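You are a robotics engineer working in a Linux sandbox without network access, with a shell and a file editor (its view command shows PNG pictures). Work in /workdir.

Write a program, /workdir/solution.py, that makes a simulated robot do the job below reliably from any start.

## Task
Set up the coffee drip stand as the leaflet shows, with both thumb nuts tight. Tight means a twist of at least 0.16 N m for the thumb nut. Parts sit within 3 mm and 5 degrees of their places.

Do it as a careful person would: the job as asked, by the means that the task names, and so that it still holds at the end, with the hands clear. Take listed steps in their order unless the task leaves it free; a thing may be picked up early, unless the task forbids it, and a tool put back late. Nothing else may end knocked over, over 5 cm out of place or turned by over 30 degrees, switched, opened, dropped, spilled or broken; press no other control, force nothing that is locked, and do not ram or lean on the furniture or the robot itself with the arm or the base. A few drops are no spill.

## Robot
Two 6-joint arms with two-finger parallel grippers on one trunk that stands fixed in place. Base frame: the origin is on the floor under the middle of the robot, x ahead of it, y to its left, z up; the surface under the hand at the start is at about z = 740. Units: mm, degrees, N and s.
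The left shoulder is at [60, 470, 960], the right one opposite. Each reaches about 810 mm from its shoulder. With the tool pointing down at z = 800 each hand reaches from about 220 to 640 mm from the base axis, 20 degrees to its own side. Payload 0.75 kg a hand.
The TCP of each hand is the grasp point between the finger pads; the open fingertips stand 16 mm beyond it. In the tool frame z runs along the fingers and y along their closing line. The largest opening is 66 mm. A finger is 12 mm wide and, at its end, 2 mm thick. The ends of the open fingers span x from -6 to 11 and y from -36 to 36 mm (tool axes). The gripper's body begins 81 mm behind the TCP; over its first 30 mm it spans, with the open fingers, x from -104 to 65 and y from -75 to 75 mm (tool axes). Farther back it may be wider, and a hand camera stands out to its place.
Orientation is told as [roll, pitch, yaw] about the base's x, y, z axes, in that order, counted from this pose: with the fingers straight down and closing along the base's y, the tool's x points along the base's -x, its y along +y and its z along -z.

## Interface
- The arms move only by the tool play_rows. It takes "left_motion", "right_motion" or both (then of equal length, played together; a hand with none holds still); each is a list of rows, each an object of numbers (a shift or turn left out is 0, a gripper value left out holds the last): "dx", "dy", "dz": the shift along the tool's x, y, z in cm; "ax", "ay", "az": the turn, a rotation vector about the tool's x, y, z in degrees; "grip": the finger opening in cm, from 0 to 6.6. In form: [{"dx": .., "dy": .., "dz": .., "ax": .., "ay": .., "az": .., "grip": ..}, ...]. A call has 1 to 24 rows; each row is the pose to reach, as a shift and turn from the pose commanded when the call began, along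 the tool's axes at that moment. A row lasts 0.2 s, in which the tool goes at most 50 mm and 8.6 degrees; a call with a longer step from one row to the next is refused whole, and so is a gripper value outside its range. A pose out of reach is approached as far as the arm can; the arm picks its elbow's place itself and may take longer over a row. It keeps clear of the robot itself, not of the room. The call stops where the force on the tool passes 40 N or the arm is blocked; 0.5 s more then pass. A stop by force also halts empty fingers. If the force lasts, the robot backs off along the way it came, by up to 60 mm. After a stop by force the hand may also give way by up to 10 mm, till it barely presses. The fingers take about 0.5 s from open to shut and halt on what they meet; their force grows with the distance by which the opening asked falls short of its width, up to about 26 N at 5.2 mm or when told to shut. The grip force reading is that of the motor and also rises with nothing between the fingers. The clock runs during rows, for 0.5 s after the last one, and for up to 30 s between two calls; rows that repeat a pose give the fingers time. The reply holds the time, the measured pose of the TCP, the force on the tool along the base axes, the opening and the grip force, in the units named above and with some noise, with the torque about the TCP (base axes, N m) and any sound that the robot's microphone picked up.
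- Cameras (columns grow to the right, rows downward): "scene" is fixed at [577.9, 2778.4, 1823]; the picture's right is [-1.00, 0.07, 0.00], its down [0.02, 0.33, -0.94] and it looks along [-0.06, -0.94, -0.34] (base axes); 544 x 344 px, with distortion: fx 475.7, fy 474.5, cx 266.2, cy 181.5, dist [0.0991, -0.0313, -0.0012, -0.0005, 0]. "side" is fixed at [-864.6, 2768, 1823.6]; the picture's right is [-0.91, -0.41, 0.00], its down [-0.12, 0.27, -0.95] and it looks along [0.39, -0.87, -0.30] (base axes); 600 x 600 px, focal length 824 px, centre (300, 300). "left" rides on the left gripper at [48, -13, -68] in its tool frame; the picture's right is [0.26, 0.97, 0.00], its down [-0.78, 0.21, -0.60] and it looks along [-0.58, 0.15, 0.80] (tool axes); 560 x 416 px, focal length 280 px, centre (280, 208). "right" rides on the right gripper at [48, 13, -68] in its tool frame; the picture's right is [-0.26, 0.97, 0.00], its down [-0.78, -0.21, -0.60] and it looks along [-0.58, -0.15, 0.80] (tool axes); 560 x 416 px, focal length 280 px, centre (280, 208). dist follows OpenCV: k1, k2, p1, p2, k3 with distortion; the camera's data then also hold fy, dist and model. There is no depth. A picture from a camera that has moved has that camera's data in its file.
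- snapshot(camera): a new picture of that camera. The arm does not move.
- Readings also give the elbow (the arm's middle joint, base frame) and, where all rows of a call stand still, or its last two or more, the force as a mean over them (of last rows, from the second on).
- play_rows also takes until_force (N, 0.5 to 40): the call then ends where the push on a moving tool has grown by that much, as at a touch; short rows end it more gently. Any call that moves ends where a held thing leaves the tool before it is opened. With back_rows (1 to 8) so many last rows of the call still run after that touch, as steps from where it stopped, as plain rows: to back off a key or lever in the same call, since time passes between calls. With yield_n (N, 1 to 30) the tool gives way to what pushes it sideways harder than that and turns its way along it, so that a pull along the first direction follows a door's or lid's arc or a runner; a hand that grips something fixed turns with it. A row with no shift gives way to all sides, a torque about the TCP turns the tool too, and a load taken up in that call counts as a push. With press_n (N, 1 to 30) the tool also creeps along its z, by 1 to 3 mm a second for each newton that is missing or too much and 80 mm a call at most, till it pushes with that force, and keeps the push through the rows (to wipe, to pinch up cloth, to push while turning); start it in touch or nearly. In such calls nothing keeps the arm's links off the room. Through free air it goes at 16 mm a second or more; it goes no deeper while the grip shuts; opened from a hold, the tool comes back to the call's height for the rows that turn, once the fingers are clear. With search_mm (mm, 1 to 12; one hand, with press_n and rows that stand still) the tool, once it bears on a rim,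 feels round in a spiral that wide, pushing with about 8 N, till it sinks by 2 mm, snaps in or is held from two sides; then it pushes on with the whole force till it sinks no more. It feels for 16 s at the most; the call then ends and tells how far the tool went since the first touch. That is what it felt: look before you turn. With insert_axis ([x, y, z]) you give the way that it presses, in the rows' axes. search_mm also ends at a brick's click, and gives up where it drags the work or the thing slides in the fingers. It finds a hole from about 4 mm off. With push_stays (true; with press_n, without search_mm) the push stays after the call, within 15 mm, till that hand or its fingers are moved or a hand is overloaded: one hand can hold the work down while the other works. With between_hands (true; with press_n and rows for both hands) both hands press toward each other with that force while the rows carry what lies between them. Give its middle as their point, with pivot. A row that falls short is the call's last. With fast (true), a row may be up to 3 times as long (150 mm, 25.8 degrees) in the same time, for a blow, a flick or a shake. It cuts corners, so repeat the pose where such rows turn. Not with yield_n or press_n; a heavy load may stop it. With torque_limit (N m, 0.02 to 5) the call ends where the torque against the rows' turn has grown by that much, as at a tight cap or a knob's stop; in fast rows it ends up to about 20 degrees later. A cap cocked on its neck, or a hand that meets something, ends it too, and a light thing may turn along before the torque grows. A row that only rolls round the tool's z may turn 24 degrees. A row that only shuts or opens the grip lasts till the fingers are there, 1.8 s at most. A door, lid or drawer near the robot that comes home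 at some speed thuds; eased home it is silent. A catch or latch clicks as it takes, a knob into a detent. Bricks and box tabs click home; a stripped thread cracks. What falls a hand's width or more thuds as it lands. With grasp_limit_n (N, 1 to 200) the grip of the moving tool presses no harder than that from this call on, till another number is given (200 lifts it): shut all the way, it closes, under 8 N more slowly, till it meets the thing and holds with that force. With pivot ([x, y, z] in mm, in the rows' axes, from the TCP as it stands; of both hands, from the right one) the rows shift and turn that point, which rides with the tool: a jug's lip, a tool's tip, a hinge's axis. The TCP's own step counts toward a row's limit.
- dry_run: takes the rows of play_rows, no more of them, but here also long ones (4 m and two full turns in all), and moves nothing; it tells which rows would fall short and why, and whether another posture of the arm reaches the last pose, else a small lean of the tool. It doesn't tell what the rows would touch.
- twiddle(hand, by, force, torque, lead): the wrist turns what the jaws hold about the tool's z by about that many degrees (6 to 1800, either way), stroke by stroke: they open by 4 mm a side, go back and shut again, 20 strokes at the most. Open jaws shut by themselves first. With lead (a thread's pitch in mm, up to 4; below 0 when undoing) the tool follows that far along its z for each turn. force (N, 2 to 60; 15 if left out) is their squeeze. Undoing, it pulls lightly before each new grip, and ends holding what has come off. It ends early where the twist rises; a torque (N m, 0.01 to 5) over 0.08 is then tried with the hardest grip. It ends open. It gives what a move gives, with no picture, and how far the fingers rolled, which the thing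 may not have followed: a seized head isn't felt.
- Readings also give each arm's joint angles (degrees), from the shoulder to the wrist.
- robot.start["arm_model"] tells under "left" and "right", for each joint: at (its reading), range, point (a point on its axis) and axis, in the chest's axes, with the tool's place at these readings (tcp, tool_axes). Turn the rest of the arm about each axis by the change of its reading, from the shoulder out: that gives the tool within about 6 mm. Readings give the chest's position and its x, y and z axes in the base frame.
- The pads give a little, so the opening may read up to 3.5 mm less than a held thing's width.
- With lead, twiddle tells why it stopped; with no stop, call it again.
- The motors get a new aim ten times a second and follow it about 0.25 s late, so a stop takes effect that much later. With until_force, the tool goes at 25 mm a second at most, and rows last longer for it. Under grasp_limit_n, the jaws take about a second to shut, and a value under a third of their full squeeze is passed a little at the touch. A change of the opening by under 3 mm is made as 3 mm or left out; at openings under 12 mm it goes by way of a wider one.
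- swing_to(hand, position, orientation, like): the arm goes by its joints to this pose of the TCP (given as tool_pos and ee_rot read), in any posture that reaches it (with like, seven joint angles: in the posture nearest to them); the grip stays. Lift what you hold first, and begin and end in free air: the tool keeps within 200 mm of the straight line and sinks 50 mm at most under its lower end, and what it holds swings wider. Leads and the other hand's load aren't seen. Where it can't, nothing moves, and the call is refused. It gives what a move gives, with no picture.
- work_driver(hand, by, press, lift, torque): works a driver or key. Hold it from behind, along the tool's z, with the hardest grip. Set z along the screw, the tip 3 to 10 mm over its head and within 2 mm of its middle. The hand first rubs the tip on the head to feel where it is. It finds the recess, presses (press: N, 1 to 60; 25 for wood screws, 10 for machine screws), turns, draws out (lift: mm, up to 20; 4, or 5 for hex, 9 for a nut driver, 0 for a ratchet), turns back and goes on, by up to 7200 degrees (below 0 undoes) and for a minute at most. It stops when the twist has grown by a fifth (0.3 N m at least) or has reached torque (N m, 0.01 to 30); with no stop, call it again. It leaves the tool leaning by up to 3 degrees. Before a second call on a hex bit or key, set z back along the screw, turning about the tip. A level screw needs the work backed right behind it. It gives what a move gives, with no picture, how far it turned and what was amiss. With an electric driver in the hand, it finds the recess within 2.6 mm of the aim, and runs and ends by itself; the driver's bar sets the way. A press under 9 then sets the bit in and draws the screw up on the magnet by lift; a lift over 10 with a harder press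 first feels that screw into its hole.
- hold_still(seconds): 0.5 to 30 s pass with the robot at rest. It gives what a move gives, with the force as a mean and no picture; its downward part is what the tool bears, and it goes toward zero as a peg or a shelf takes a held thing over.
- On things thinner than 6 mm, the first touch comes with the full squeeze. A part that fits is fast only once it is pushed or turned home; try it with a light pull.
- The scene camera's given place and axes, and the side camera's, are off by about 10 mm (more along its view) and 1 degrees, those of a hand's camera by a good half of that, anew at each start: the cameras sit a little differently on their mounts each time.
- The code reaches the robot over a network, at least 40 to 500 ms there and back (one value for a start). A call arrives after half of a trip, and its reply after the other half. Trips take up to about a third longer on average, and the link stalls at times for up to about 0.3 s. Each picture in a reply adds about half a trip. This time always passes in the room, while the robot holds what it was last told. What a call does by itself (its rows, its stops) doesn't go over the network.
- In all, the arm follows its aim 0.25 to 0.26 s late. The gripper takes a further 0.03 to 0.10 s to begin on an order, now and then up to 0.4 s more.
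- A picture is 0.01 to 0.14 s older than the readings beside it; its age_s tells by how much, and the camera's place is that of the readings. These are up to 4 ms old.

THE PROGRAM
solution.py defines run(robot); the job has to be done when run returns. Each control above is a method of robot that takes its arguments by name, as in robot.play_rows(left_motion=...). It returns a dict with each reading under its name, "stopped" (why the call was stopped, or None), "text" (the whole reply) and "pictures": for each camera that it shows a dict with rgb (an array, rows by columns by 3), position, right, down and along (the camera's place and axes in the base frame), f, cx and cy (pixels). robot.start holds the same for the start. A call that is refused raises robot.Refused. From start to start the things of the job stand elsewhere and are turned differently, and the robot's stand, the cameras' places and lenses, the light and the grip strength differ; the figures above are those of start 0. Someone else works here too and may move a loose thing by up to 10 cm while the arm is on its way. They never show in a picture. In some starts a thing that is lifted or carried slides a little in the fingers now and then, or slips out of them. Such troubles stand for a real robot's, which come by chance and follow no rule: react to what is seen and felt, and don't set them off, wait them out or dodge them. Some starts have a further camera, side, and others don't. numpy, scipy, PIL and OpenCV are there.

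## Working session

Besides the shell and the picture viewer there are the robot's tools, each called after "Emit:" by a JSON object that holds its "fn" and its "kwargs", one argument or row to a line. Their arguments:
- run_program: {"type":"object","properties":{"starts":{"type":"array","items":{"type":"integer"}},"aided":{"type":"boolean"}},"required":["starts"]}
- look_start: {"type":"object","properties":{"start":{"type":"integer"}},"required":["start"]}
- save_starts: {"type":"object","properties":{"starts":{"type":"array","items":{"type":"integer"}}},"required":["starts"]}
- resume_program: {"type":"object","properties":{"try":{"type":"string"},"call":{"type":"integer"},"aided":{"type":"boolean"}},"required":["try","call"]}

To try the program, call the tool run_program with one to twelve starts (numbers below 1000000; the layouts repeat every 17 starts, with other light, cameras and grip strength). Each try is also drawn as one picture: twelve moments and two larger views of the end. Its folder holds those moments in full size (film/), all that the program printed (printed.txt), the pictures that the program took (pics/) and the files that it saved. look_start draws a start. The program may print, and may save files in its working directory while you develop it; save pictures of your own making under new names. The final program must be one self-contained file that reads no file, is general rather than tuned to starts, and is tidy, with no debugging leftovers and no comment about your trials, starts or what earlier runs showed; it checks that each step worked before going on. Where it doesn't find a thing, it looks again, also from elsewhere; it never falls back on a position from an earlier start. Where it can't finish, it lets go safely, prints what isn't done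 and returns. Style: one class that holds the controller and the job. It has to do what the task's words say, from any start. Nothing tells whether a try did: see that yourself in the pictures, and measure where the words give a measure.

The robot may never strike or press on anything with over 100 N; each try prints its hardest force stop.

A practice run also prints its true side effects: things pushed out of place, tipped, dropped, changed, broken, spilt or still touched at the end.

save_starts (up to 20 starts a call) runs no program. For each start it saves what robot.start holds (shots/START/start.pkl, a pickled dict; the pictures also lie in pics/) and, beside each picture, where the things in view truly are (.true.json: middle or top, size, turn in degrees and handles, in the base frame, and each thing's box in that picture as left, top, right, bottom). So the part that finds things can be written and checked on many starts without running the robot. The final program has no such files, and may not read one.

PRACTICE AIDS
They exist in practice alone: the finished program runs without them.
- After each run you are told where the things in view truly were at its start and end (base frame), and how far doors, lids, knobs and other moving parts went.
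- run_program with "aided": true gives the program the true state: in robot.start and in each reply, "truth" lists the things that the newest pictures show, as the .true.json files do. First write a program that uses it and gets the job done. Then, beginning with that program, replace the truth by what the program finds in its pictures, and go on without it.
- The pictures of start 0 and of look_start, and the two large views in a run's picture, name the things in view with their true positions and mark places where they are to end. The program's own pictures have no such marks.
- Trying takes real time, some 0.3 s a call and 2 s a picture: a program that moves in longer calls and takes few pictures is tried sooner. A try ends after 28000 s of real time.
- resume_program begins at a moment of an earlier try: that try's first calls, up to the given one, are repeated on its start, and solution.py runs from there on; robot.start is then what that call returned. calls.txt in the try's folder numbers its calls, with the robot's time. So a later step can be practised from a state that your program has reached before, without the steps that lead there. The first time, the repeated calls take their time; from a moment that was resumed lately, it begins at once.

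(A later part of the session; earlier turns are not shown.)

```bash
cd /workdir; cat src/e_*.py src/f_*.py src/g_*.py
```

```text
# ---------------------------------------------------------------- paths and poses

# What an arm's readings may be wrong by: joint offsets, sag per N m, the hand's seat, and all the rest.
ARM_ERRORS = np.r_[np.full(6, 2.2 * DEG), np.array([0, .1, .2, .5, .5, 0]) * DEG, spread(.7, .3), spread(.8, .15)]
# Each joint's droop per N m, the play that friction gives it, and the scatter of where it comes to rest.
DROOP, PLAY, SCATTER = np.array([[0, .17, .12, .4, .3, 0], [.11, 1, .45, .13, .17, .14], [.08, .12, .14, .18, .17, .18]]) * DEG
MODEL_ERROR = np.diag(spread(.15, .15) ** 2)
GOOD_FIT, CLEAR_FIT = .4, .62
COUNTS = dict(bridge=1, pan=1, grid=1, lid=2, beaker=2, post=2, brush=1, disc=2, cup=2, nut=2)
HOLDERS = dict(post='holder', brush='stand')
# Where the left hand looks, told from the stand's base, and its heading in degrees; the right hand mirrors it.
SIGHTS = [(-170, 300, 10), (-40, 420, -20), (110, 340, 15), (100, 170, -15), (-30, 180, 10)]
WORKTOP = np.array([[-240, -520], [290, 520]])
TILTS = dict(beaker=(17,), lid=(17,), disc=(17,), cup=(17,), nut=(20, 55, 90), brush=())


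def eased(rows):
    """Shares of a way, a row each, that start and end gently."""
    s = np.linspace(0, 1, int(rows) + 2)[1:, None]
    return s * s * (3 - 2 * s)


def joint_path(side, stops):
    fine = np.concatenate([np.linspace(a, b, 20, endpoint=False) for a, b in zip(stops, stops[1:])] + [stops[-1:]])
    rows = np.maximum(norm(np.diff(forward(side, fine)[:, :3, 3], axis=0)) / 28, norm(np.diff(fine, axis=0)) / (7 * DEG))
    rows = np.r_[0, np.cumsum(rows + 1e-9)]
    return np.stack([np.interp(eased(rows[-1])[:, 0] * rows[-1], rows, joint) for joint in fine.T], 1)


def hand_pose(point, heading=0., lean=0.):
    """The tool pointing down, leant so that the fingers point along heading, with the camera on the near side."""
    return pose(point, turn(Z, heading) @ turn(Y, -lean) @ DOWN)


def viewing_pose(mount, point, distance, heading, lean):
    """A tool pose from which the point shows above the fingertips in the picture."""
    return hand_pose(point, heading, lean) @ pose(-carry(mount, np.multiply.outer(distance, unit(np.array([0, -.42, 1])))))


def strain(q):
    """How awkward a posture is: 0 when easy, infinite beyond the joints' ranges."""
    straight, flat, twisted = 45 * DEG - q[..., 2], 35 * DEG - q[..., 4], np.abs(q[..., 5]) - 100 * DEG
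    cost = sum((np.maximum(excess, 0) / (15 * DEG)) ** 2 for excess in (straight, flat, twisted / 3, np.abs(q[..., 3]) - 60 * DEG))
    return np.where(((q > JOINT_LOW) & (q < JOINT_HIGH)).all(-1), cost, np.inf)




# ---------------------------------------------------------------- room for the arms

# The board with its two rails, the counter and the walls, all told from the stand's base.
FIXTURES = make_shape(block(160, 430, -8, 0, at=(-30, 0)) + block(45, 4, 0, 8, at=(-142, -75)) + block(45, 4, 0, 8, at=(-142, 75))
                      + block(300, 900, -108, -8, at=(85, 0)) + block(600, 50, -108, 700, at=(-200, -650))
                      + block(50, 900, -108, 700, at=(435, 0)))
# The leaflet leans back somewhere in this space behind the base.
LEAFLET, LEAFLET_PLACE = make_shape(block(60, 300, -60, 320, at=(60, -10))), pose([150, 0, 0], turn(Y, 15 * DEG))


def gripper_balls():
    """The gripper as balls: centre, radius, the room that it should have, and the finger that it is on."""
    balls = []
    for back, across in ((1.2, 4), (5, 3), (10, 3), (17, 3), (26, 3), (38, 3), (53, 2), (72, 2)):
        x0, x1, y0, y1 = finger_section(back)
        r = (y1 - y0) / 2
        balls += [(x, s * (y0 + r), TIP - back, r, 1.5 + back / 6, s)
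                  for x in np.linspace(min(x0, -5) + r, x1 - r, across) for s in (-1, 1)]
    balls += [(48, y, -86, 22, 14, 0) for y in (-13, 13)]
    balls += [(x, y, -104, 24, 14, 0) for x in (-18, 10) for y in (-52, -18, 18, 52)]
    balls += [(x, y, z, 34, 16, 0) for x, z in ((-76, -120), (-48, -132)) for y in (-14, 14)]
    return np.array(balls + [(0, 0, z, 40, 18, 0) for z in (-150, -195)])


GRIPPER = gripper_balls()


def hand_balls(T, width):
    centres = GRIPPER[:, :3] + np.multiply.outer(np.multiply.outer(width, GRIPPER[:, 5] / 2), [0, 1, 0])
    return carry(T, centres), GRIPPER[:, 3], GRIPPER[:, 4]


def arm_balls(side, T, width, load=None):
    """Centres, radii and wanted room of balls that cover hand, forearm and load at these tool poses."""
    points = chain(side, backward(side, T))[2]
    forearm = points[..., 3:4, :] + np.linspace(.2, 1, 5)[:, None] * (points[..., 2:3, :] - points[..., 3:4, :])
    parts = [hand_balls(T, width), (forearm, np.full(5, 38), np.full(5, 20))]
    if load:
        rim = load.shape.points[::1 + len(load.shape.points) // 60]
        parts.append((carry(T @ load.pose, rim), np.ones(len(rim)), np.full(len(rim), 4)))
    centres, radii, wanted = zip(*parts)
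    return np.concatenate(centres, -2), np.concatenate(radii), np.concatenate(wanted)


def gaps(bodies, centres, reach):
    """Distance of points from the nearest body, reckoned only as far as reach."""
    points, gap = centres.reshape(-1, 3), np.broadcast_to(reach, centres.shape[:-1]).astype(float).ravel()
    for shape, T in bodies:
        local = carry(inv(T), points)
        near = np.flatnonzero((np.abs(local - shape.middle) - (shape.high - shape.middle) < gap[:, None]).all(1))
        if len(near):
            gap[near] = np.minimum(gap[near], distance(shape, local[near]))
    return gap.reshape(centres.shape[:-1])


def ball_gaps(centres, others):
    """Distance of points from the nearest of some balls."""
    squares = (centres ** 2).sum(-1)[..., None] + (others[0] ** 2).sum(-1)[..., None, :] - 2 * centres @ np.swapaxes(others[0], -1, -2)
    return (np.sqrt(np.abs(squares)) - others[1]).min(-1)


def crowding(share):
    """The cost of having only this share of the room that is wanted."""
    return np.where(share > -.2, 6 * np.maximum(1 - share, 0) ** 2, np.inf)


# ---------------------------------------------------------------- grips and seats

def make_grips(turns, depths, *spots):
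    """All grips on a kind of part. A spot is a point, a heading, the part's width there and a cost."""
    grips = [Record(pose=hand_pose(point, heading * DEG, lean * DEG) @ pose([-.5, 0, depth - TIP]), width=width,
                    cost=cost + (lean / 40) ** 2 + (max(depths) - depth) / 3)
             for point, heading, width, cost in spots for depth in depths for lean in np.arange(-22.5, 98, 7.5)]
    return Record(spins=spin(np.arange(turns) * 2 * np.pi / turns),
                  **{name: np.array([getattr(grip, name) for grip in grips]) for name in ('pose', 'width', 'cost')})


GRIPS = dict(
    pan=make_grips(2, (4, 6), *[((43.6, y, 13), heading, 2.2, (y / 35) ** 2) for y in (-40, -20, 0, 20, 40) for heading in (90, -90)],
                   *[((0, 96.9, 13), heading, 2.2, 2) for heading in (0, 180)]),
    grid=make_grips(2, (6, 10), ((0, 0, 28), 0, 4.4, 0), ((0, 0, 28), 90, 30.4, 4)),
    beaker=make_grips(24, (14,), ((0, 0, 58), 0, 56, 0), ((0, 0, 45), 0, 54, 1)),
    post=make_grips(4, (16,), *[((0, 0, z), 0, 15.4, cost) for z, cost in ((112, .3), (90, 0), (65, .3), (45, 1))]),
    bridge=make_grips(2, (7, 11), *[((0, y, 7), 90, 58.2, (y / 30) ** 2) for y in range(-80, 81, 20)]),
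    nut=make_grips(24, (4, 6.5), ((0, 0, 11), 0, 27.6, 0)),
    cup=make_grips(24, (14,), ((0, 0, 44), 0, 55.8, 0), ((0, 0, 34), 0, 55.8, 1)),
    disc=make_grips(24, (4, 7), ((0, 0, 32), 0, 13.7, 0)),
    lid=make_grips(24, (3.5, 6), ((0, 0, 20.5), 0, 18, 0)),
    brush=make_grips(24, (6, 10), ((0, 0, 70), 0, 17.7, 0), ((0, 0, 55), 0, 17.7, .5)))

# The leaflet's steps. For each kind: what it sits on, where along and how high on that, and how deep it sinks in.
STEPS = dict(pan=('base', [0], 18.3, 4.7), grid=('pan', [0], 2, 15.7), beaker=('grid', [-CUP_Y, CUP_Y], 14.2, 2.5),
             post=('base', [-POST_Y, POST_Y], 18.3, 22.7), bridge=('post', [0], 130, 24), nut=('post', [0], 142, 12),
             cup=('bridge', [-CUP_Y, CUP_Y], -.6, 12.6), disc=('cup', [0], 17, 41), lid=('cup', [0], 52, 6),
             brush=('bridge', [0], -19, 31))


def opened(width, room):
    return np.clip(width + 2 * room, 13, OPEN)


def backed(T, way):
    """The tool drawn back along its fingers."""
    return T @ pose(np.multiply.outer(way, -UP))
# ---------------------------------------------------------------- the controller and the job

class DripStand:
    def __init__(self, robot):
        self.robot, self.things, self.cov = robot, [], np.zeros((0, 0))
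        self.base, self.dice = Record(pose=pose([500, 0, BOARD_Z])), np.random.default_rng(0)
        self.arms = [self.make_arm('left', 1), self.make_arm('right', -1)]
        self.note(robot.start)
        for arm in self.arms:
            arm.seen_at = arm.q
            self.lose_aim(arm)

    def make_arm(self, name, side):
        picture = self.robot.start['pictures'][name]
        mount = pose([47.4, -12.3 * side, -67.8], Rotation.from_euler('ZXZ', [-90 - 14.83 * side, 36.64, 180], True).as_matrix())
        return Record(name=name, side=side, mount=mount, errors=np.zeros(24), states=self.add_states(ARM_ERRORS), load=None,
                      lens=Record(focal=picture['f'], centre=np.array([picture['cx'], picture['cy']]) - .5, size=picture['rgb'].shape[:2]),
                      play=PLAY, doubt=np.eye(2) * ((.05 * DEG + .2 * PLAY) ** 2)[:, None, None])

    def note(self, reply):
        self.reply = reply
        for arm in self.arms:
            arm.q, arm.width = read_joints(reply, arm.name, arm.side), reply[arm.name + '_width']

    # ------------------------------------------------------------ where things are

    def add_states(self, deviations):
        first = len(self.cov)
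        self.cov = np.pad(self.cov, (0, len(deviations)))
        self.cov[first:, first:] = np.diag(deviations ** 2)
        return np.arange(first, len(self.cov))

    def add_thing(self, kind, T, deviations):
        thing = Record(kind=kind, shape=SHAPES[kind], pose=T, holder=None, states=self.add_states(deviations), misses=0, placed=False)
        self.things.append(thing)
        return thing

    def reset(self, thing, T, deviations):
        """Forgets what was known of a thing's pose."""
        thing.pose, thing.misses = T, 0
        self.cov[thing.states] = self.cov[:, thing.states] = 0
        self.loosen(thing, deviations)

    def loosen(self, thing, deviations):
        self.cov[thing.states, thing.states] += deviations ** 2

    def tool(self, arm, q=None):
        """The true pose of the tool at some joint readings."""
        q = arm.q if q is None else q
        offsets, sag, flange, slack = arm.errors.reshape(4, 6)
        T = forward(arm.side, q + offsets + sag * sagging(arm.side, q)) @ nudge(np.eye(4), flange)
        return pose(T[..., :3, 3] + slack[:3], Rotation.from_rotvec(slack[3:]).as_matrix() @ T[..., :3, :3])

    def joints_for(self, arm, T):
        """The joint readings at which the tool truly has these poses."""
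        offsets, sag, flange, slack = arm.errors.reshape(4, 6)
        T = pose(T[..., :3, 3] - slack[:3], Rotation.from_rotvec(-slack[3:]).as_matrix() @ T[..., :3, :3])
        q = backward(arm.side, T @ inv(nudge(np.eye(4), flange))) - offsets
        return q - sag * sagging(arm.side, q)

    def where(self, thing):
        return self.tool(thing.holder) @ thing.pose if thing.holder else thing.pose

    def bodies(self):
        return [(thing.shape, self.where(thing)) for thing in self.things]

    def tool_sensitivity(self, arm, q, point):
        """How a point that rides on the tool moves with the filter's states."""
        T, J, A = self.tool(arm, q), jacobian(arm.side, q + arm.errors[:6]), np.zeros((6, len(self.cov)))
        A[:, arm.states] = lever(point - T[:3, 3]) @ np.c_[J, J * sagging(arm.side, q), axes_of(T), np.eye(6)]
        return A

    def sensitivity(self, thing):
        """How a thing moves with the filter's states."""
        arm = thing.holder
        A = self.tool_sensitivity(arm, arm.q, self.where(thing)[:3, 3]) if arm else np.zeros((6, len(self.cov)))
        A[:, thing.states] = axes_of(self.tool(arm)) if arm else np.eye(6)
        return A

    def refresh_slack(self, arm, q):
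        """The error that the arm's model leaves out is another one in another posture."""
        kept, states = .98 * np.exp(-norm(q - arm.seen_at) / (25 * DEG)), arm.states[18:]
        arm.errors[18:] *= kept
        arm.seen_at = q
        self.cov[states] *= kept
        self.cov[:, states] *= kept
        self.cov[states, states] += (1 - kept ** 2) * ARM_ERRORS[18:] ** 2

    def hand_over(self, thing, holder):
        """From now on the thing rides on this arm's tool, or with None stands by itself."""
        T, A, change = self.where(thing), self.sensitivity(thing), np.eye(len(self.cov))
        if holder:
            self.refresh_slack(holder, holder.q)
            A = axes_of(self.tool(holder)).T @ (A - self.tool_sensitivity(holder, holder.q, T[:3, 3]))
            T = inv(self.tool(holder)) @ T
            holder.load = thing
        if thing.holder:
            thing.holder.load = None
        change[thing.states] = A
        self.cov = change @ self.cov @ change.T
        thing.pose, thing.holder = T, holder

    def gain(self, cov, A, information):
        """Kalman gain for a measurement of the twist A @ states, and the covariance after it."""
        gain = cov @ A.T @ np.linalg.inv(np.eye(6) + information @ A @ cov @ A.T)
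        cov = cov - gain @ information @ A @ cov
        return gain, (cov + cov.T) / 2

    def correct(self, A, information, evidence):
        gain, self.cov = self.gain(self.cov, A, information)
        step = gain @ evidence
        for arm in self.arms:
            arm.errors += step[arm.states]
        for thing in self.things:
            thing.pose = nudge(thing.pose, step[thing.states])

    def pin(self, thing, T, deviations, support=None):
        """Takes in that a thing has about this pose, on a support or in the room."""
        A, information = self.sensitivity(thing), np.diag(deviations ** -2.)
        if support:
            A = A - lever(T[:3, 3] - support.pose[:3, 3]) @ self.sensitivity(support)
        self.correct(A, information, information @ delta(T, self.where(thing)))

    def snap(self, arm):
        self.note(self.robot.hold_still(seconds=.5))
        view = develop(self.robot.snapshot(camera=arm.name)['pictures'][arm.name]['rgb'])
        view.arm, view.q, view.width, view.lens = arm, arm.q, arm.width, arm.lens
        other = self.other(arm)
        view.other_arm = arm_balls(other.side, self.tool(other), other.width)
        return view

    def camera(self, view):
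        return self.tool(view.arm, view.q) @ view.arm.mount

    def absorb(self, view, only=None):
        """Corrects the map and the arm by a picture. Gives the fit of each thing that should show in it."""
        arm, fits = view.arm, {}
        view.free = finger_free(view.lens, arm.mount, view.width)
        cover_balls(view, self.camera(view), *view.other_arm[:2])
        self.refresh_slack(arm, view.q)
        small = halved(view)
        for k in sorted(range(len(self.things)), key=lambda k: -self.prominence(view, self.things[k])):
            if only is not None and not any(self.things[k] is thing for thing in only):
                continue
            thing, bodies, camera = self.things[k], self.bodies(), self.camera(view)
            near = norm(carry(bodies[k][1], thing.shape.middle) - camera[:3, 3]) < 125
            A = self.sensitivity(thing) - self.tool_sensitivity(arm, view.q, bodies[k][1][:3, 3])
            fit = align([(small if near else view, camera)], bodies, k, A @ self.cov @ A.T + MODEL_ERROR)
            if fit.count > 12:
                fits[id(thing)] = fit
                if fit.quality > GOOD_FIT:
                    damping = np.linalg.inv(np.eye(6) + fit.information @ MODEL_ERROR)
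                    self.correct(A, damping @ fit.information, damping @ fit.evidence)
        view.camera = self.camera(view)
        return fits

    def prominence(self, view, thing):
        """How much of a thing should show in a view."""
        pixels, depth = project(view.lens, self.camera(view), carry(self.where(thing), thing.shape.points[::8]))
        return ((depth > 15) & uncovered(view, pixels)).mean() * thing.shape.radius / max(depth.mean(), 60)
```

```bash
cd /workdir; cat src/h_*.py src/i_*.py
```

```text
    # ------------------------------------------------------------ moving

    def play(self, arm, aims, grip=None, **options):
        """Sends commanded poses, a row each. Tells whether they all ran."""
        poses = [arm.aim]
        for T in aims:
            twist, start = delta(T, poses[-1]), poses[-1]
            count = int(max(norm(twist[:3]) / 48, norm(twist[3:]) / (8.2 * DEG))) + 1
            poses += [nudge(start, twist * (k + 1) / count) for k in range(count)]
        for first in range(1, len(poses), 24):
            rows = [dict(zip(('dx', 'dy', 'dz', 'ax', 'ay', 'az'), map(float, delta(inv(arm.aim) @ T, np.eye(4)) / spread(10, 1))))
                    for T in poses[first:first + 24]]
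            if grip is not None:
                rows[0]['grip'] = float(np.clip(grip, 0, OPEN)) / 10
            self.note(self.robot.play_rows(**{arm.name + '_motion': rows}, **options))
            if self.reply['stopped'] or 'out of reach' in self.reply['text']:
                self.lose_aim(arm)
                return False
            arm.aim = poses[first + len(rows) - 1]
        return True

    def command_for(self, arm, q):
        return forward(arm.side, q - DROOP * sagging(arm.side, q))

    def lose_aim(self, arm):
        arm.aim = self.command_for(arm, arm.q)
        arm.doubt[:, 0, 0] += (.2 * DEG + PLAY) ** 2

    def drive(self, arm, path, grip=None, free=True, **options):
        """Follows joint readings, a row each. Each joint is led by the play that its friction gives it."""
        steps = np.diff(np.vstack([arm.q, path]), axis=0)
        heading = np.sign(steps) * (np.abs(steps).sum(0) > .5 * SCATTER)
        led = path + heading * arm.play
        done = self.play(arm, self.command_for(arm, np.vstack([led, led[-1], path[-1]])), grip, **options)
        if done and free:
            self.learn_play(arm, path[-1], heading[-1], np.abs(steps).sum())
        return done

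    def learn_play(self, arm, goal, heading, way):
        """Splits each joint's miss into an error of the commanded pose and an error of the play."""
        arm.doubt += np.diag([.03 * DEG + .0015 * way, .015 * DEG + .0007 * way]) ** 2 * (.5 + PLAY / DEG)[:, None, None] ** 2
        H = np.c_[np.abs(heading), -heading][:, None]
        link = arm.doubt @ H.transpose(0, 2, 1)
        gain = link / (H @ link + SCATTER[:, None, None] ** 2)
        arm.doubt -= gain @ H @ arm.doubt
        offset, more = gain[..., 0].T * np.clip(arm.q - goal, -2 * DEG, 2 * DEG)
        arm.aim, arm.play = self.command_for(arm, goal + offset), np.clip(arm.play + more, 0, 1.8 * DEG)

    def move(self, arm, goal, pace=20., grip=None, free=True):
        """Takes the tool straight to a true pose, at about pace mm a row."""
        start = self.tool(arm)
        twist = delta(goal, start)
        shares = eased(max(norm(twist[:3]) / pace, norm(twist[3:]) / (5 * DEG)))
        return self.drive(arm, self.joints_for(arm, nudge(start, shares * twist)), grip, free)

    def swing(self, arm, stops, grip=None):
        """Takes the arm through a list of joint readings."""
        return self.drive(arm, joint_path(arm.side, [arm.q] + list(stops)), grip)

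    def settle(self, arm, goal, within=.5, pace=8.):
        """Takes the tool to a true pose and then takes out what it misses."""
        for _ in range(4):
            if not self.move(arm, goal, pace):
                raise RuntimeError('the %s arm was stopped' % arm.name)
            if norm(delta(goal, self.tool(arm)) * [1, 1, .5, 80, 80, 80]) < within:
                break

    def set_grip(self, arm, width, **options):
        self.play(arm, [arm.aim], width, **options)

    def travel(self, arm, goal, grip=None):
        """Takes the tool to a true pose round all that is in the way."""
        if not self.swing(arm, self.find_way(arm, goal, max(arm.width, grip or 0)), grip):
            raise RuntimeError('the %s arm was stopped on its way' % arm.name)

    def park(self, arm):
        goal = hand_pose([300, 400 * arm.side, 1060])
        if norm(delta(goal, self.tool(arm))) > 40:
            self.travel(arm, goal, None if arm.load else OPEN)

    # ------------------------------------------------------------ finding things

    def best_looks(self, views, shape, T, count):
        """The views that show a pose best, with their cameras."""
        def merit(view):
            spots = carry(T, shape.points[::8])
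            pixels, depth = project(view.lens, view.camera, spots)
            return ((depth > 15) & uncovered(view, pixels)).mean() ** 3 / norm(spots[0] - view.camera[:3, 3]) ** 2
        return [(view, view.camera) for view in sorted(views, key=merit, reverse=True)[:count]]

    def fit_at(self, kind, views, others, point, yaw):
        """The best fit of a kind of part near a point, trying it upright first and then leaning or lying."""
        shape, key, best = SHAPES[kind], np.mean(LOOKS[kind][1]), None
        looks = self.best_looks(views, shape, resting(kind, point, turn(Z, yaw)), 1 if shape.radius > 90 else 3)

        def attempt(T, shift, angle):
            about_key = lever(-key * T[:3, Z])
            fit = align(looks, others + [(shape, T)], len(others), about_key @ np.diag(spread(shift, angle) ** 2) @ about_key.T)
            return fit if fit.count > 15 else Record(quality=0, pose=T)

        tilts = TILTS.get(kind, ())
        leans = [[(0, 0)]] + [[(tilt, heading) for heading in range(0, 360, 45 if tilt < 180 else 360)] for tilt in tilts]
        for group in leans:
            for tilt, heading in group:
                R = turn(Z, heading * DEG) @ turn(Y, tilt * DEG) @ turn(Z, yaw)
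                fit = attempt(resting(kind, point, R), [4, 4, 3], [8, 8, .01] if tilts else [2, 2, 25 if kind == 'post' else 3])
                fit = attempt(fit.pose, 1.5, [4, 4, .01] if tilts else 1) if fit.quality > .15 else fit
                best = fit if best is None or fit.quality > best.quality + .02 else best
            if best.quality > CLEAR_FIT:
                break
        return best

    def find(self, kind, views, region, count=1, ignore=None):
        """Poses of parts of a kind that the views show and the map lacks, best first."""
        others, fits = [(thing.shape, self.where(thing)) for thing in self.things if thing is not ignore], []
        seeds = colour_seeds(kind, views, others, region, count + 3, self.base.pose[:2, 3] if self.things else None)
        for score, point, yaw in seeds:
            if score > .1 and sum(fit.quality > CLEAR_FIT for fit in fits) < count:
                fit = self.fit_at(kind, views, others + [(SHAPES[kind], fit.pose) for fit in fits], point, yaw)
                if fit.quality > GOOD_FIT and all(norm(fit.pose[:3, 3] - known.pose[:3, 3]) > 12 for known in fits):
                    fits.append(fit)
        return sorted(fits, key=lambda fit: -fit.quality)[:count]

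    def view_of(self, arm, point, heading, distance=340):
        """Takes a picture of a point from above."""
        leans = np.arange(-5, 60, 5)
        T = viewing_pose(arm.mount, np.array(point, float), distance, heading * DEG, leans * DEG)
        self.travel(arm, T[(strain(self.joints_for(arm, T)) + (leans / 20) ** 2).argmin()], OPEN)
        return self.snap(arm)

    def look(self, arm):
        view = self.snap(arm)
        view.fits = self.absorb(view)
        return view

    def first_views(self, arm):
        """Looks at the middle of the counter until the camera's place on the hand and the stand's base are known."""
        views = []
        for x, y, heading in ((510, -20, -25), (400, 50, -5), (560, 120, 0), (480, -90, -40), (620, 0, -30)):
            views.append(self.view_of(arm, [x, y * arm.side, BOARD_Z], heading * arm.side))
            if len(views) > 1:
                arm.mount, quality = fit_mount(views, arm.mount)
                for view in views:
                    self.absorb(view, [])
                    for fit in [] if self.things else self.find('base', [view], np.array([[300, -380], [800, 330]])):
                        if fit.quality > .55:
                            self.base = self.add_thing('base', pose([*fit.pose[:2, 3], BOARD_Z]), spread([12, 12, .3], [.02, .02, 1.5]))
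                if self.things and quality > .65:
                    break
        if not self.things:
            raise RuntimeError("the stand's base is not in sight")
        for view in views:
            self.absorb(view)
        return views

    def survey(self):
        """Maps the base and all loose parts."""
        views = []
        for arm in self.arms:
            self.park(arm)
        for arm in self.arms:
            views += self.first_views(arm)
            for x, y, heading in SIGHTS:
                views.append(self.view_of(arm, carry(self.base.pose, np.array([x, y * arm.side, 0])), heading * arm.side))
                self.absorb(views[-1])
            self.park(arm)
        for kind, count in COUNTS.items():
            self.adopt(kind, self.find(kind, views, self.base.pose[:2, 3] + WORKTOP, count), views)

    def adopt(self, kind, fits, views):
        """Adds parts to the map."""
        things = [self.add_thing(kind, fit.pose, spread(4, [4, 4, 3 if len(GRIPS[kind].spins) < 5 else .01])) for fit in fits]
        for view in views:
            self.absorb(view, things)
        for thing in things:
            self.lay_flat(thing)
            if kind in HOLDERS and tilt_of(thing.pose) < 5 * DEG:
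                self.add_thing(HOLDERS[kind], levelled(thing.pose), spread([2, 2, .5], [.1, .1, 3 if kind == 'post' else .01]))
        return things

    def lay_flat(self, thing):
        """Takes in that a part which stands upright well inside the board's edges lies flat on it."""
        level = levelled(thing.pose)
        x, y, z = carry(inv(self.base.pose), level[:3, 3])
        rest = 8 * (thing.kind == 'bridge')
        if tilt_of(thing.pose) < 9 * DEG and abs(z - rest) < 7 and (np.abs([x, y] - BOARD.mean(0)) < BOARD[1] - BOARD.mean(0) - 4).all():
            self.pin(thing, shifted(level, (rest - z) * UP), spread([1e3, 1e3, .3], [.4, .4, 1e3]), self.base)
```

```bash
cd /workdir; cat src/j_*.py src/k_*.py; cat dev/trace.py dev/hook3.py dev/ed.py dev/show.py dev/t6.py
```

```text
    # ------------------------------------------------------------ planning

    def other(self, arm):
        return self.arms[arm is self.arms[0]]

    def obstacles(self, but=None):
        """The furniture and all things that stand by themselves."""
        return [(FIXTURES, self.base.pose)] + [(thing.shape, thing.pose) for thing in self.things if not thing.holder and thing is not but]

    def pose_cost(self, arm, T, width, bodies, load=None, extra=0., mind_other=False):
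        """The cost of tool poses by how near the arm comes to anything; infinite where it would touch."""
        centres, radii, wanted = arm_balls(arm.side, T, width, load)
        reach = radii + wanted + extra
        gap = gaps(bodies, centres, reach)
        if mind_other:
            other = self.other(arm)
            balls = arm_balls(other.side, self.tool(other), other.width, other.load)
            near = np.flatnonzero(norm(centres[:, ::6, None] - balls[0][::4]).min((1, 2)) < 250)
            gap[near] = np.minimum(gap[near], ball_gaps(centres[near], balls))
        inside = (radii + 10 - gaps([(LEAFLET, self.base.pose @ LEAFLET_PLACE)], centres, radii + 10)).max(-1)
        return crowding(((gap - radii) / (wanted + extra)).min(-1)) + (inside / 20) ** 2

    def holding_costs(self, arm, T, width, bodies, rise):
        """The cost of each tool pose for taking or leaving a part that has to rise so far."""
        cost = np.max([strain(self.joints_for(arm, at)) for at in (T, shifted(T, rise * UP), backed(T, 50))], 0)
        width, worst = np.broadcast_to(width, cost.shape), np.zeros(cost.shape)
        for way in (0, 12, 25, 50):
            fit = np.isfinite(cost + worst)
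            if fit.any():
                worst[fit] = np.maximum(worst[fit], self.pose_cost(arm, backed(T[fit], way), width[fit], bodies))
        return cost + worst

    def grip_costs(self, arm, thing, W, room, rise):
        """The cost of each grip, in each turn of the part's symmetry, with the part at W."""
        grips = GRIPS[thing.kind]
        return self.holding_costs(arm, W @ grips.spins @ grips.pose[:, None], opened(grips.width, room)[:, None],
                                  self.obstacles(thing) + [(thing.shape, W)], rise)

    def way_costs(self, arm, ways, width):
        """The cost of ways through the air, each given by its stops as joint readings."""
        lengths = norm(np.diff(forward(arm.side, ways)[..., :3, 3], axis=1)) + 150 * norm(np.diff(ways, axis=1))
        counts = np.int32(lengths.max(0) / 28) + 1
        q = np.concatenate([np.linspace(ways[:, k], ways[:, k + 1], count + 1, axis=1)[:, 1:] for k, count in enumerate(counts)], 1)
        cost = self.pose_cost(arm, self.tool(arm, q.reshape(-1, 6)), width, self.obstacles(), arm.load, 25, True).reshape(len(ways), -1)
        cost = np.where(np.isfinite(cost), cost, 200) ** 2
        return lengths.sum(1) / 150 + (cost * np.repeat(lengths / counts, counts, 1)).sum(1) / 30, np.sqrt(cost.max(1))

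    def find_way(self, arm, goal, width):
        """The best of many ways to a tool pose that rise and draw in at both ends."""
        ends = np.array([self.tool(arm), goal])
        inward = unit((shoulder(arm.side) - ends[:, :3, 3]) * [1, 1, 0])
        for count, scale in ((24, 1), (80, 1.7)):
            draws = self.dice.random((count, 2, 2, 1)) * np.linspace(0, scale, count)[:, None, None, None] ** .5
            stops = self.joints_for(arm, shifted(ends, 180 * draws[:, :, 0] * UP + 130 * draws[:, :, 1] * inward))
            stops = stops[np.isfinite(strain(stops).sum(1)) | (np.arange(count) == 0)]
            ways = np.concatenate([np.tile(arm.q, (len(stops), 1, 1)), stops, np.tile(self.joints_for(arm, goal), (len(stops), 1, 1))], 1)
            cost, worst = self.way_costs(arm, ways, width)
            if worst[cost.argmin()] < 4:
                break
        if worst[cost.argmin()] > 100:
            raise RuntimeError('there is no free way for the %s arm' % arm.name)
        return ways[cost.argmin(), 1:]

    def standoff(self, arm, T, width):
        """The tool drawn back from a grip until it is clear of things."""
        ways = np.arange(50, 140, 15.)
        poses = backed(T, ways)
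        cost = strain(self.joints_for(arm, poses)) + self.pose_cost(arm, poses, width, self.obstacles(), extra=15) + ways / 60
        return poses[cost.argmin()]

    def seat_pose(self, seat):
        """Where a part is to sit, by what is known of its supports."""
        entry = [carry(support.pose, np.array([0, seat.along, seat.height + seat.depth])) for support in seat.supports]
        R = levelled(seat.supports[0].pose)[:3, :3]
        if len(entry) == 2:
            x, y, _ = entry[1] - entry[0]
            R = turn(Z, np.arctan2(-x, y))
        return pose(np.mean(entry, 0) - seat.depth * UP, R)

    def seats_for(self, kind):
        support, places, height, depth = STEPS[kind]
        supports = [thing for thing in self.things if thing.kind == support and (thing.placed or thing is self.base)]
        groups = [supports] if kind == 'bridge' else [[thing] for thing in supports]
        return [Record(kind=kind, supports=group, along=along, height=height, depth=depth) for group in groups for along in places]

    def spot_seat(self, kind, W):
        """A seat for putting a part down on the board."""
        return Record(kind=kind, supports=[self.base], spot=inv(self.base.pose) @ W, depth=0)

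    def doubt(self, thing, seat, cov):
        """How far a held part may be off its seat, at both its ends, for all that is known."""
        W, held, total = self.seat_pose(seat), self.sensitivity(thing), 0
        for end, support in zip((-1, 1), (seat.supports[0], seat.supports[-1])):
            offset = end * W[:3, Y] * thing.shape.high[Y] * (thing.shape.high[Y] > 50)
            A = lever(offset) @ held - lever(W[:3, 3] + seat.depth * UP + offset - support.pose[:3, 3]) @ self.sensitivity(support)
            total += np.diag(A @ cov @ A.T) @ [1, 1, .15, 200, 200, 0] / 4
        return np.sqrt(total)

    def foreseen_doubt(self, arm, q, seat):
        """The doubt that would be left after a picture by the free hand from these joint readings."""
        holder, camera, bodies, cov = self.other(arm), self.tool(arm, q) @ arm.mount, self.bodies(), self.cov.copy()
        view = Record(lens=arm.lens, free=finger_free(arm.lens, arm.mount, OPEN))
        cover_balls(view, camera, *arm_balls(holder.side, self.tool(holder), holder.width)[:2])
        cov[arm.states[18:], arm.states[18:]] += ARM_ERRORS[18:] ** 2
        for k, thing in enumerate(self.things):
            wanted = any(thing is part for part in (holder.load, self.base, *seat.supports))
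            edges = visible_edges(view, camera, bodies, k) if wanted else Record(points=[])
            if len(edges.points) and edges.weights.sum() > 15:
                information = weigh(edge_slopes(arm.lens, camera, bodies[k][1], edges), .5 * edges.weights, 0)[0]
                A = self.sensitivity(thing) - self.tool_sensitivity(arm, q, bodies[k][1][:3, 3])
                cov = self.gain(cov, A, np.linalg.solve(np.eye(6) + information @ MODEL_ERROR, information))[1]
        return self.doubt(holder.load, seat, cov)

    def vantage(self, arm, seat, seated):
        """A pose from which the free hand best sees the other's load go in, and the doubt that it would leave."""
        holder, W = self.other(arm), self.seat_pose(seat)
        heading, lean, distance, along = self.dice.uniform([-150 * DEG, -20 * DEG, 150, -1], [150 * DEG, 65 * DEG, 330, 1], (1500, 4)).T
        points = W[:3, 3] + (seat.depth + 15) * UP + np.outer(along, W[:3, Y]) * holder.load.shape.high[Y]
        T = viewing_pose(arm.mount, points, distance, heading, lean)
        cost = strain(self.joints_for(arm, T))
        T, cost = T[cost < 2], cost[cost < 2]
        cost += self.pose_cost(arm, T, OPEN, self.obstacles(), extra=25)
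        centres, radii, _ = arm_balls(arm.side, T, OPEN)
        for at in (self.tool(holder), seated, backed(seated, 70)):
            cost += crowding((ball_gaps(centres, arm_balls(holder.side, at, holder.width, holder.load)) - radii).min(1) / 50)
        T, cost = T[cost < 2][:40], cost[cost < 2][:40]
        doubts = np.array([self.foreseen_doubt(arm, q, seat) for q in self.joints_for(arm, T)])
        return min(zip(T, doubts, doubts * (1 + .08 * cost)), key=lambda choice: choice[2], default=(None, np.inf))[:2]

    def take_costs(self, arm, thing):
        return self.grip_costs(arm, thing, thing.pose, 7, 32 if thing.kind in HOLDERS else 15) + GRIPS[thing.kind].cost[:, None]

    def put_costs(self, arm, thing, seat):
        return self.grip_costs(arm, thing, self.seat_pose(seat), 3.5, seat.depth + 12).min(1)

    def plan(self, thing, seat):
        """The best grip for taking a part, and the seat that it goes to with that grip."""
        grips = GRIPS[thing.kind]
        takes = np.array([self.take_costs(arm, thing) for arm in self.arms])
        puts = np.array([self.put_costs(arm, thing, seat) for arm in self.arms])

        def best(costs, more, **rest):
            a, g, s = np.unravel_index(costs.argmin(), costs.shape)
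            return Record(cost=costs.min() + more, arm=self.arms[a], grip=grips.spins[s] @ grips.pose[g], width=grips.width[g], **rest)

        return best(takes + puts[..., None], 0, seat=seat)

    # ------------------------------------------------------------ taking and putting

    def shows(self, view, thing):
        fit = view.fits.get(id(thing))
        return fit is not None and fit.quality > GOOD_FIT

    def take(self, thing, plan):
        arm, width = plan.arm, opened(plan.width, 7)
        self.park(self.other(arm))
        self.travel(arm, self.standoff(arm, self.where(thing) @ plan.grip, width), width)
        for way in (22, 0):
            if not self.shows(self.look(arm), thing):
                raise RuntimeError('the %s is not where it was' % thing.kind)
            self.settle(arm, backed(self.where(thing) @ plan.grip, way), 3 if way else 1)
        self.set_grip(arm, 0)
        self.hand_over(thing, arm)
        self.loosen(thing, spread([.7, 2, .7], 2))
        self.move(arm, shifted(self.tool(arm), 32 * UP if thing.kind in HOLDERS else 15 * UP), 8)
        self.look(arm)

    def put(self, arm, seat):
        thing, spins, helper = arm.load, GRIPS[arm.load.kind].spins, self.other(arm)
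        W = self.seat_pose(seat)
        cost = self.holding_costs(arm, W @ spins @ inv(thing.pose), opened(arm.width, 3.5), self.obstacles(), seat.depth + 12)
        turned_by = spins[cost.argmin()]

        def goal(height):
            return shifted(self.seat_pose(seat) @ turned_by, height * UP) @ inv(thing.pose)

        self.travel(arm, goal(seat.depth + 30))
        self.look(arm)
        self.settle(arm, goal(seat.depth + 14), 4)
        self.look(arm)
        for _ in range(2):
            doubt = self.doubt(thing, seat, self.cov)
            T, left = self.vantage(helper, seat, goal(0)) if doubt > .4 else (None, np.inf)
            if left < .8 * doubt:
                self.travel(helper, T, OPEN)
                self.look(helper)
        self.settle(arm, goal(seat.depth + 5), 1.2)
        self.look(helper)
        self.move(arm, goal(seat.depth - 3), 3, free=False)
        self.feel_in(arm)
        self.loosen(thing, spread(1, 1.5))
        self.look(helper)
        self.look(arm)
        self.release(arm)
        self.look(helper)
        thing.placed = True
        self.pin(thing, self.seat_pose(seat) @ turned_by, spread([1, 1, .3], [.3, .3, 1e3]), seat.supports[0])

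    def feel_in(self, arm):
        down = [float(v) for v in -arm.aim[Z, :3]]
        self.play(arm, [arm.aim] * 5, press_n=6, search_mm=4, insert_axis=down)

    def release(self, arm):
        thing, width = arm.load, opened(arm.width, 4.5)
        self.hand_over(thing, None)
        self.set_grip(arm, width)
        self.loosen(thing, spread(1.5, [2, 2, 1]))
        self.move(arm, self.standoff(arm, self.tool(arm), width), 12)
        self.look(arm)


import pickle, time, traceback
np.set_printoptions(precision=1,suppress=True,linewidth=200)
class Traced(DripStand):
    """dev only: logs what the program does"""
    def __init__(s,robot):
        class R:
            start=robot.start; Refused=robot.Refused
            def __getattr__(r,n):
                def f(**kw):
                    s.calls+=1; rep=getattr(robot,n)(**kw); s.last=(n,kw); s.t=rep.get('t',s.t)
                    if 'truth' in rep and n=='snapshot': s.truth=rep['truth']
                    s.raw.append((n,kw,{k:v for k,v in rep.items() if k!='pictures'}))
                    if rep.get('stopped') or 'out of reach' in rep['text']: s.say('  STOP',rep.get('stopped'),rep['text'][:160].replace('\n',' '))
                    return rep
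                return f
        s.calls=0; s.t=0; s.raw=[]; s.shots=[]; s.out=open('log.txt','w'); s.truth=None; s.t0=time.process_time()
        super().__init__(R())
    def say(s,*a): print(f'{s.calls:4d} {s.t:5.0f}',*a,file=s.out,flush=True)
    def snap(s,arm):
        v=super().snap(arm); v.call=s.calls; return v
    def look(s,arm,*a,**k):
        v=super().look(arm,*a,**k); s.keep(v); return v
    def keep(s,v):
        F=getattr(v,'fits',{})
        s.shots.append(dict(call=v.call,arm=v.arm.name,camera=v.camera,mount=v.arm.mount,width=v.width,lens=(v.lens.focal,v.lens.centre),things=[(t.kind,s.where(t),F[id(t)].quality if id(t) in F else None) for t in s.things],truth=s.truth))
        txt=' '.join(f"{'*' if t.holder else ''}{t.kind}:{F[id(t)].quality:.2f}/{F[id(t)].count:.0f}" for t in s.things if id(t) in F and (t.holder or norm(s.where(t)[:3,3]-s.tool(v.arm)[:3,3])<190))
        s.say('  look',v.arm.name[0],txt, *[f'| hand {a.load.kind} {delta(a.load.pose,s.held0[a.name])/spread(1,1)}' for a in s.arms if a.load], s.miss())
    seat=None; held0={}
    def miss(s):
        for a in s.arms:
            if a.load and s.seat is not None:
                W=s.seat_pose(s.seat); T=s.where(a.load); A=s.sensitivity(a.load)-np.mean([lever(T[:3,3]-u.pose[:3,3])@s.sensitivity(u) for u in s.seat.supports],0)
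                return f'| off {T[:3,3]-W[:3,3]} tilt {tilt_of(T)/DEG:.1f} sd {s.doubt(a.load,s.seat,s.cov):.2f}'
        return ''
    def hand_over(s,thing,holder):
        super().hand_over(thing,holder)
        if holder: s.held0[holder.name]=thing.pose
    def settle(s,arm,goal,*a,**k):
        c=s.calls; r=super().settle(arm,goal,*a,**k); s.say('  settle',s.calls-c,(delta(s.tool(arm),goal)/spread(1,1))[:3]); return r
    def set_grip(s,arm,width,**k):
        T=s.tool(arm); r=super().set_grip(arm,width,**k); s.say(f'  grip {width:.0f} -> {arm.width:.1f} f{s.reply[arm.name+"_finger_force"]} moved',delta(s.tool(arm),T)[:3]); return r
    def take(s,thing,plan):
        T=s.where(thing)@plan.grip; s.say('TAKE',thing.kind,plan.arm.name,f'cost {plan.cost:.1f} at',s.where(thing)[:3,3],'grip',(plan.grip@[0,0,10,1])[:3],f'lean {180-tilt_of(T)/DEG:.0f} heading {np.arctan2(-T[0,1],T[1,1])/DEG:.0f}'); return super().take(thing,plan)
    def put(s,arm,seat,*a,**k):
        s.seat=seat; s.say('PUT',seat.kind,arm.name,s.seat_pose(seat)[:3,3]); thing=arm.load
        try: return super().put(arm,seat,*a,**k)
        finally:
            s.seat=None; s.say('  end off',s.where(thing)[:3,3]-s.seat_pose(seat)[:3,3],f'tilt {tilt_of(s.where(thing))/DEG:.1f}')
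    def vantage(s,arm,seat,seated):
        t=time.process_time(); T,d=super().vantage(arm,seat,seated); s.say(f'  vantage {s.doubt(s.other(arm).load,seat,s.cov):.2f}->{d:.2f} cpu {time.process_time()-t:.1f}',None if T is None else T[:3,3]); return T,d
    def feel_in(s,arm,*a,**k):
        T=s.tool(arm); r=super().feel_in(arm,*a,**k); s.say('  feel',r,delta(s.tool(arm),T)/spread(1,1),s.reply[arm.name+'_ft_force'],[l for l in s.reply['text'].split('\n') if not l.startswith(('left','right','chest','t:'))],s.miss()); return r
    def dump(s):
        s.say(f'cpu {time.process_time()-s.t0:.0f}')
        pickle.dump(dict(shots=s.shots,raw=s.raw),open('trace.pkl','wb'))
    def state(s,name):
        d=dict(things=[{k:(v.name if k=='holder' and v else v) for k,v in vars(t).items() if k!='shape'} for t in s.things],cov=s.cov,arms=[{k:v for k,v in vars(a).items() if k not in('load','lens')} for a in s.arms],calls=s.calls)
        pickle.dump(d,open(name+'.pkl','wb')); s.say('STATE',name)
    def restore(s,d):
        s.things=[Record(**t,shape=SHAPES[t['kind']]) for t in d['things']]; s.cov=d['cov']; s.base=s.things[0]
        for a,b in zip(s.arms,d['arms']): vars(a).update(b)
        for t in s.things:
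            if t.holder: t.holder=s.arms[t.holder=='right']; t.holder.load=t; s.held0[t.holder.name]=t.pose
def run(robot):
    j=Traced(robot)
    try:
        j.say(open('/workdir/NOTES.md').read()[:20]) if __import__('os').path.exists('/workdir/NOTES.md') else j.say('no files')
        j.survey(); j.say('MAP',*[f'{t.kind}{t.pose[:3,3]}t{tilt_of(t.pose)/DEG:.0f}' for t in j.things]); j.state('survey')
        for kind in('pan','grid','beaker','post','bridge'):
            for seat in j.seats_for(kind):
                plans=[(j.plan(t,seat),t) for t in j.things if t.kind==kind and not t.placed]
                p,t=min(plans,key=lambda x:x[0].cost)
                j.take(t,p); j.put(p.arm,seat)
            j.state(kind)
    except Exception: j.say(traceback.format_exc()); print(traceback.format_exc()[-300:])
    finally: j.dump()
import glob
def sub(old,new,count=1):
    hits=[f for f in glob.glob('/workdir/src/*.py') if old in open(f).read()]
    assert len(hits)==1,(len(hits),old[:80])
    s=open(hits[0]).read(); assert count==0 or s.count(old)==count,(s.count(old),old[:80]); open(hits[0],'w').write(s.replace(old,new))
def redef(name,new):
    """replace a function or method by name"""
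    import re
    for f in glob.glob('/workdir/src/*.py'):
        s=open(f).read(); m=re.search(r'^( *)def '+name+r'\(',s,re.M)
        if m:
            ind=len(m.group(1)); e=re.compile(r'\n\n*(?= {0,%d}\S)'%ind).search(s,m.end()); end=e.start() if e else len(s.rstrip('\n'))
            open(f,'w').write(s[:m.start()]+new.strip('\n')+s[end:] if new else s[:m.start()]+s[end:].lstrip('\n')); return
    raise KeyError(name)
"""usage: show.py run call [call...] [-k zoom] [-c x0,y0,x1,y1] [-raw]"""
exec(open('/workdir/dev/lib.py').read())
a=sys.argv[1:]; raw='-raw' in a; a=[x for x in a if x!='-raw']
def opt(n,d):
    if n in a: i=a.index(n); v=a[i+1]; del a[i:i+2]; return v
    return d
k=int(opt('-k',1)); box=[int(x) for x in opt('-c','0,0,560,416').split(',')]; cols=int(opt('-n',3))
run=glob.glob(f'/workdir/runs/{a[0]}*')[0]; S={s['call']:s for s in pickle.load(open(run+'/trace.pkl','rb'))['shots']}; ims=[]
RAW=pickle.load(open(run+'/trace.pkl','rb'))['raw']; C=[k+1 for k,r in enumerate(RAW) if r[0]=='snapshot']
PIC=dict(zip(C[::-1],sorted(glob.glob(run+'/pics/*.png'),key=lambda f:-int(os.path.basename(f).split('_')[0]))))
for c in map(int,a[1:]):
    f=PIC[c]; v=develop(np.array(Image.open(f).convert('RGB')))
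    if c in S and not raw:
        s=S[c]; v.lens=Record(focal=s['lens'][0],centre=s["lens"][1],size=(416,560)); v.camera=s['camera']; v.free=finger_free(v.lens,s['mount'],s["width"])
        B=[(SHAPES[t[0]],t[1]) for t in s['things']]; im=overlay(Record(things=B,bodies=lambda:B),v,k=k)
    else: im=cv2.resize(shown(v.image),None,fx=k,fy=k,interpolation=cv2.INTER_CUBIC)
    im=np.ascontiguousarray(im[box[1]*k:box[3]*k,box[0]*k:box[2]*k]); cv2.putText(im,str(c),(4,14),0,.5,(255,0,0),2); ims.append(im)
sheet(ims,min(cols,len(ims)))
exec(open('/workdir/dev/lib.py').read())
def fake(s):
    L=pickle.load(open(f'/workdir/runs/008_start17/log.pkl','rb'))
    class R: start=L[0][2]
    j=DripStand(R); j.base=j.add_thing('base',pose([*BASES[s],748]),spread(1,1))
    for t in layout(s):
        T=true_pose(t); c=np.array(t['centre'],float)
        if t['tilt']:
            r=c[:2]-BASES[s]-BOARD.mean(0); over=np.abs(r)-(BOARD[1]-BOARD.mean(0)); k=over.argmax(); out=np.eye(3)[k]*np.sign(r[k])
            R_=Rotation.from_rotvec(np.cross(UP,out)*t['tilt']*DEG).as_matrix()@T[:3,:3]; T=pose(c-R_[:,2]*SHAPES[t['kind']].high[2]/2,R_)
        j.add_thing(t['kind'],T,spread(1,1))
        if t['kind'] in HOLDERS: j.add_thing(HOLDERS[t['kind']],T,spread(1,1))
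    for a in j.arms: a.q=j.joints_for(a,hand_pose([300,400*a.side,1060]))
    return j
if __name__=='__main__':
  for s in [int(a) for a in sys.argv[1:]] or range(17):
    j=fake(s); t0=time.time(); out=[]
    for kind in STEPS:
        for seat in j.seats_for(kind):
            plans=[(j.plan(t,seat),t) for t in j.things if t.kind==kind and not t.placed]
            if not plans: continue
            p,t=min(plans,key=lambda x:x[0].cost)
            out.append(f"{kind[:4]}{p.arm.name[0].upper()}{p.cost:.0f}/{180-tilt_of(p.grip)/DEG:.0f}")
            t.pose=j.seat_pose(seat); t.placed=True
    print(s,f'{time.time()-t0:.0f}s',*out)
```

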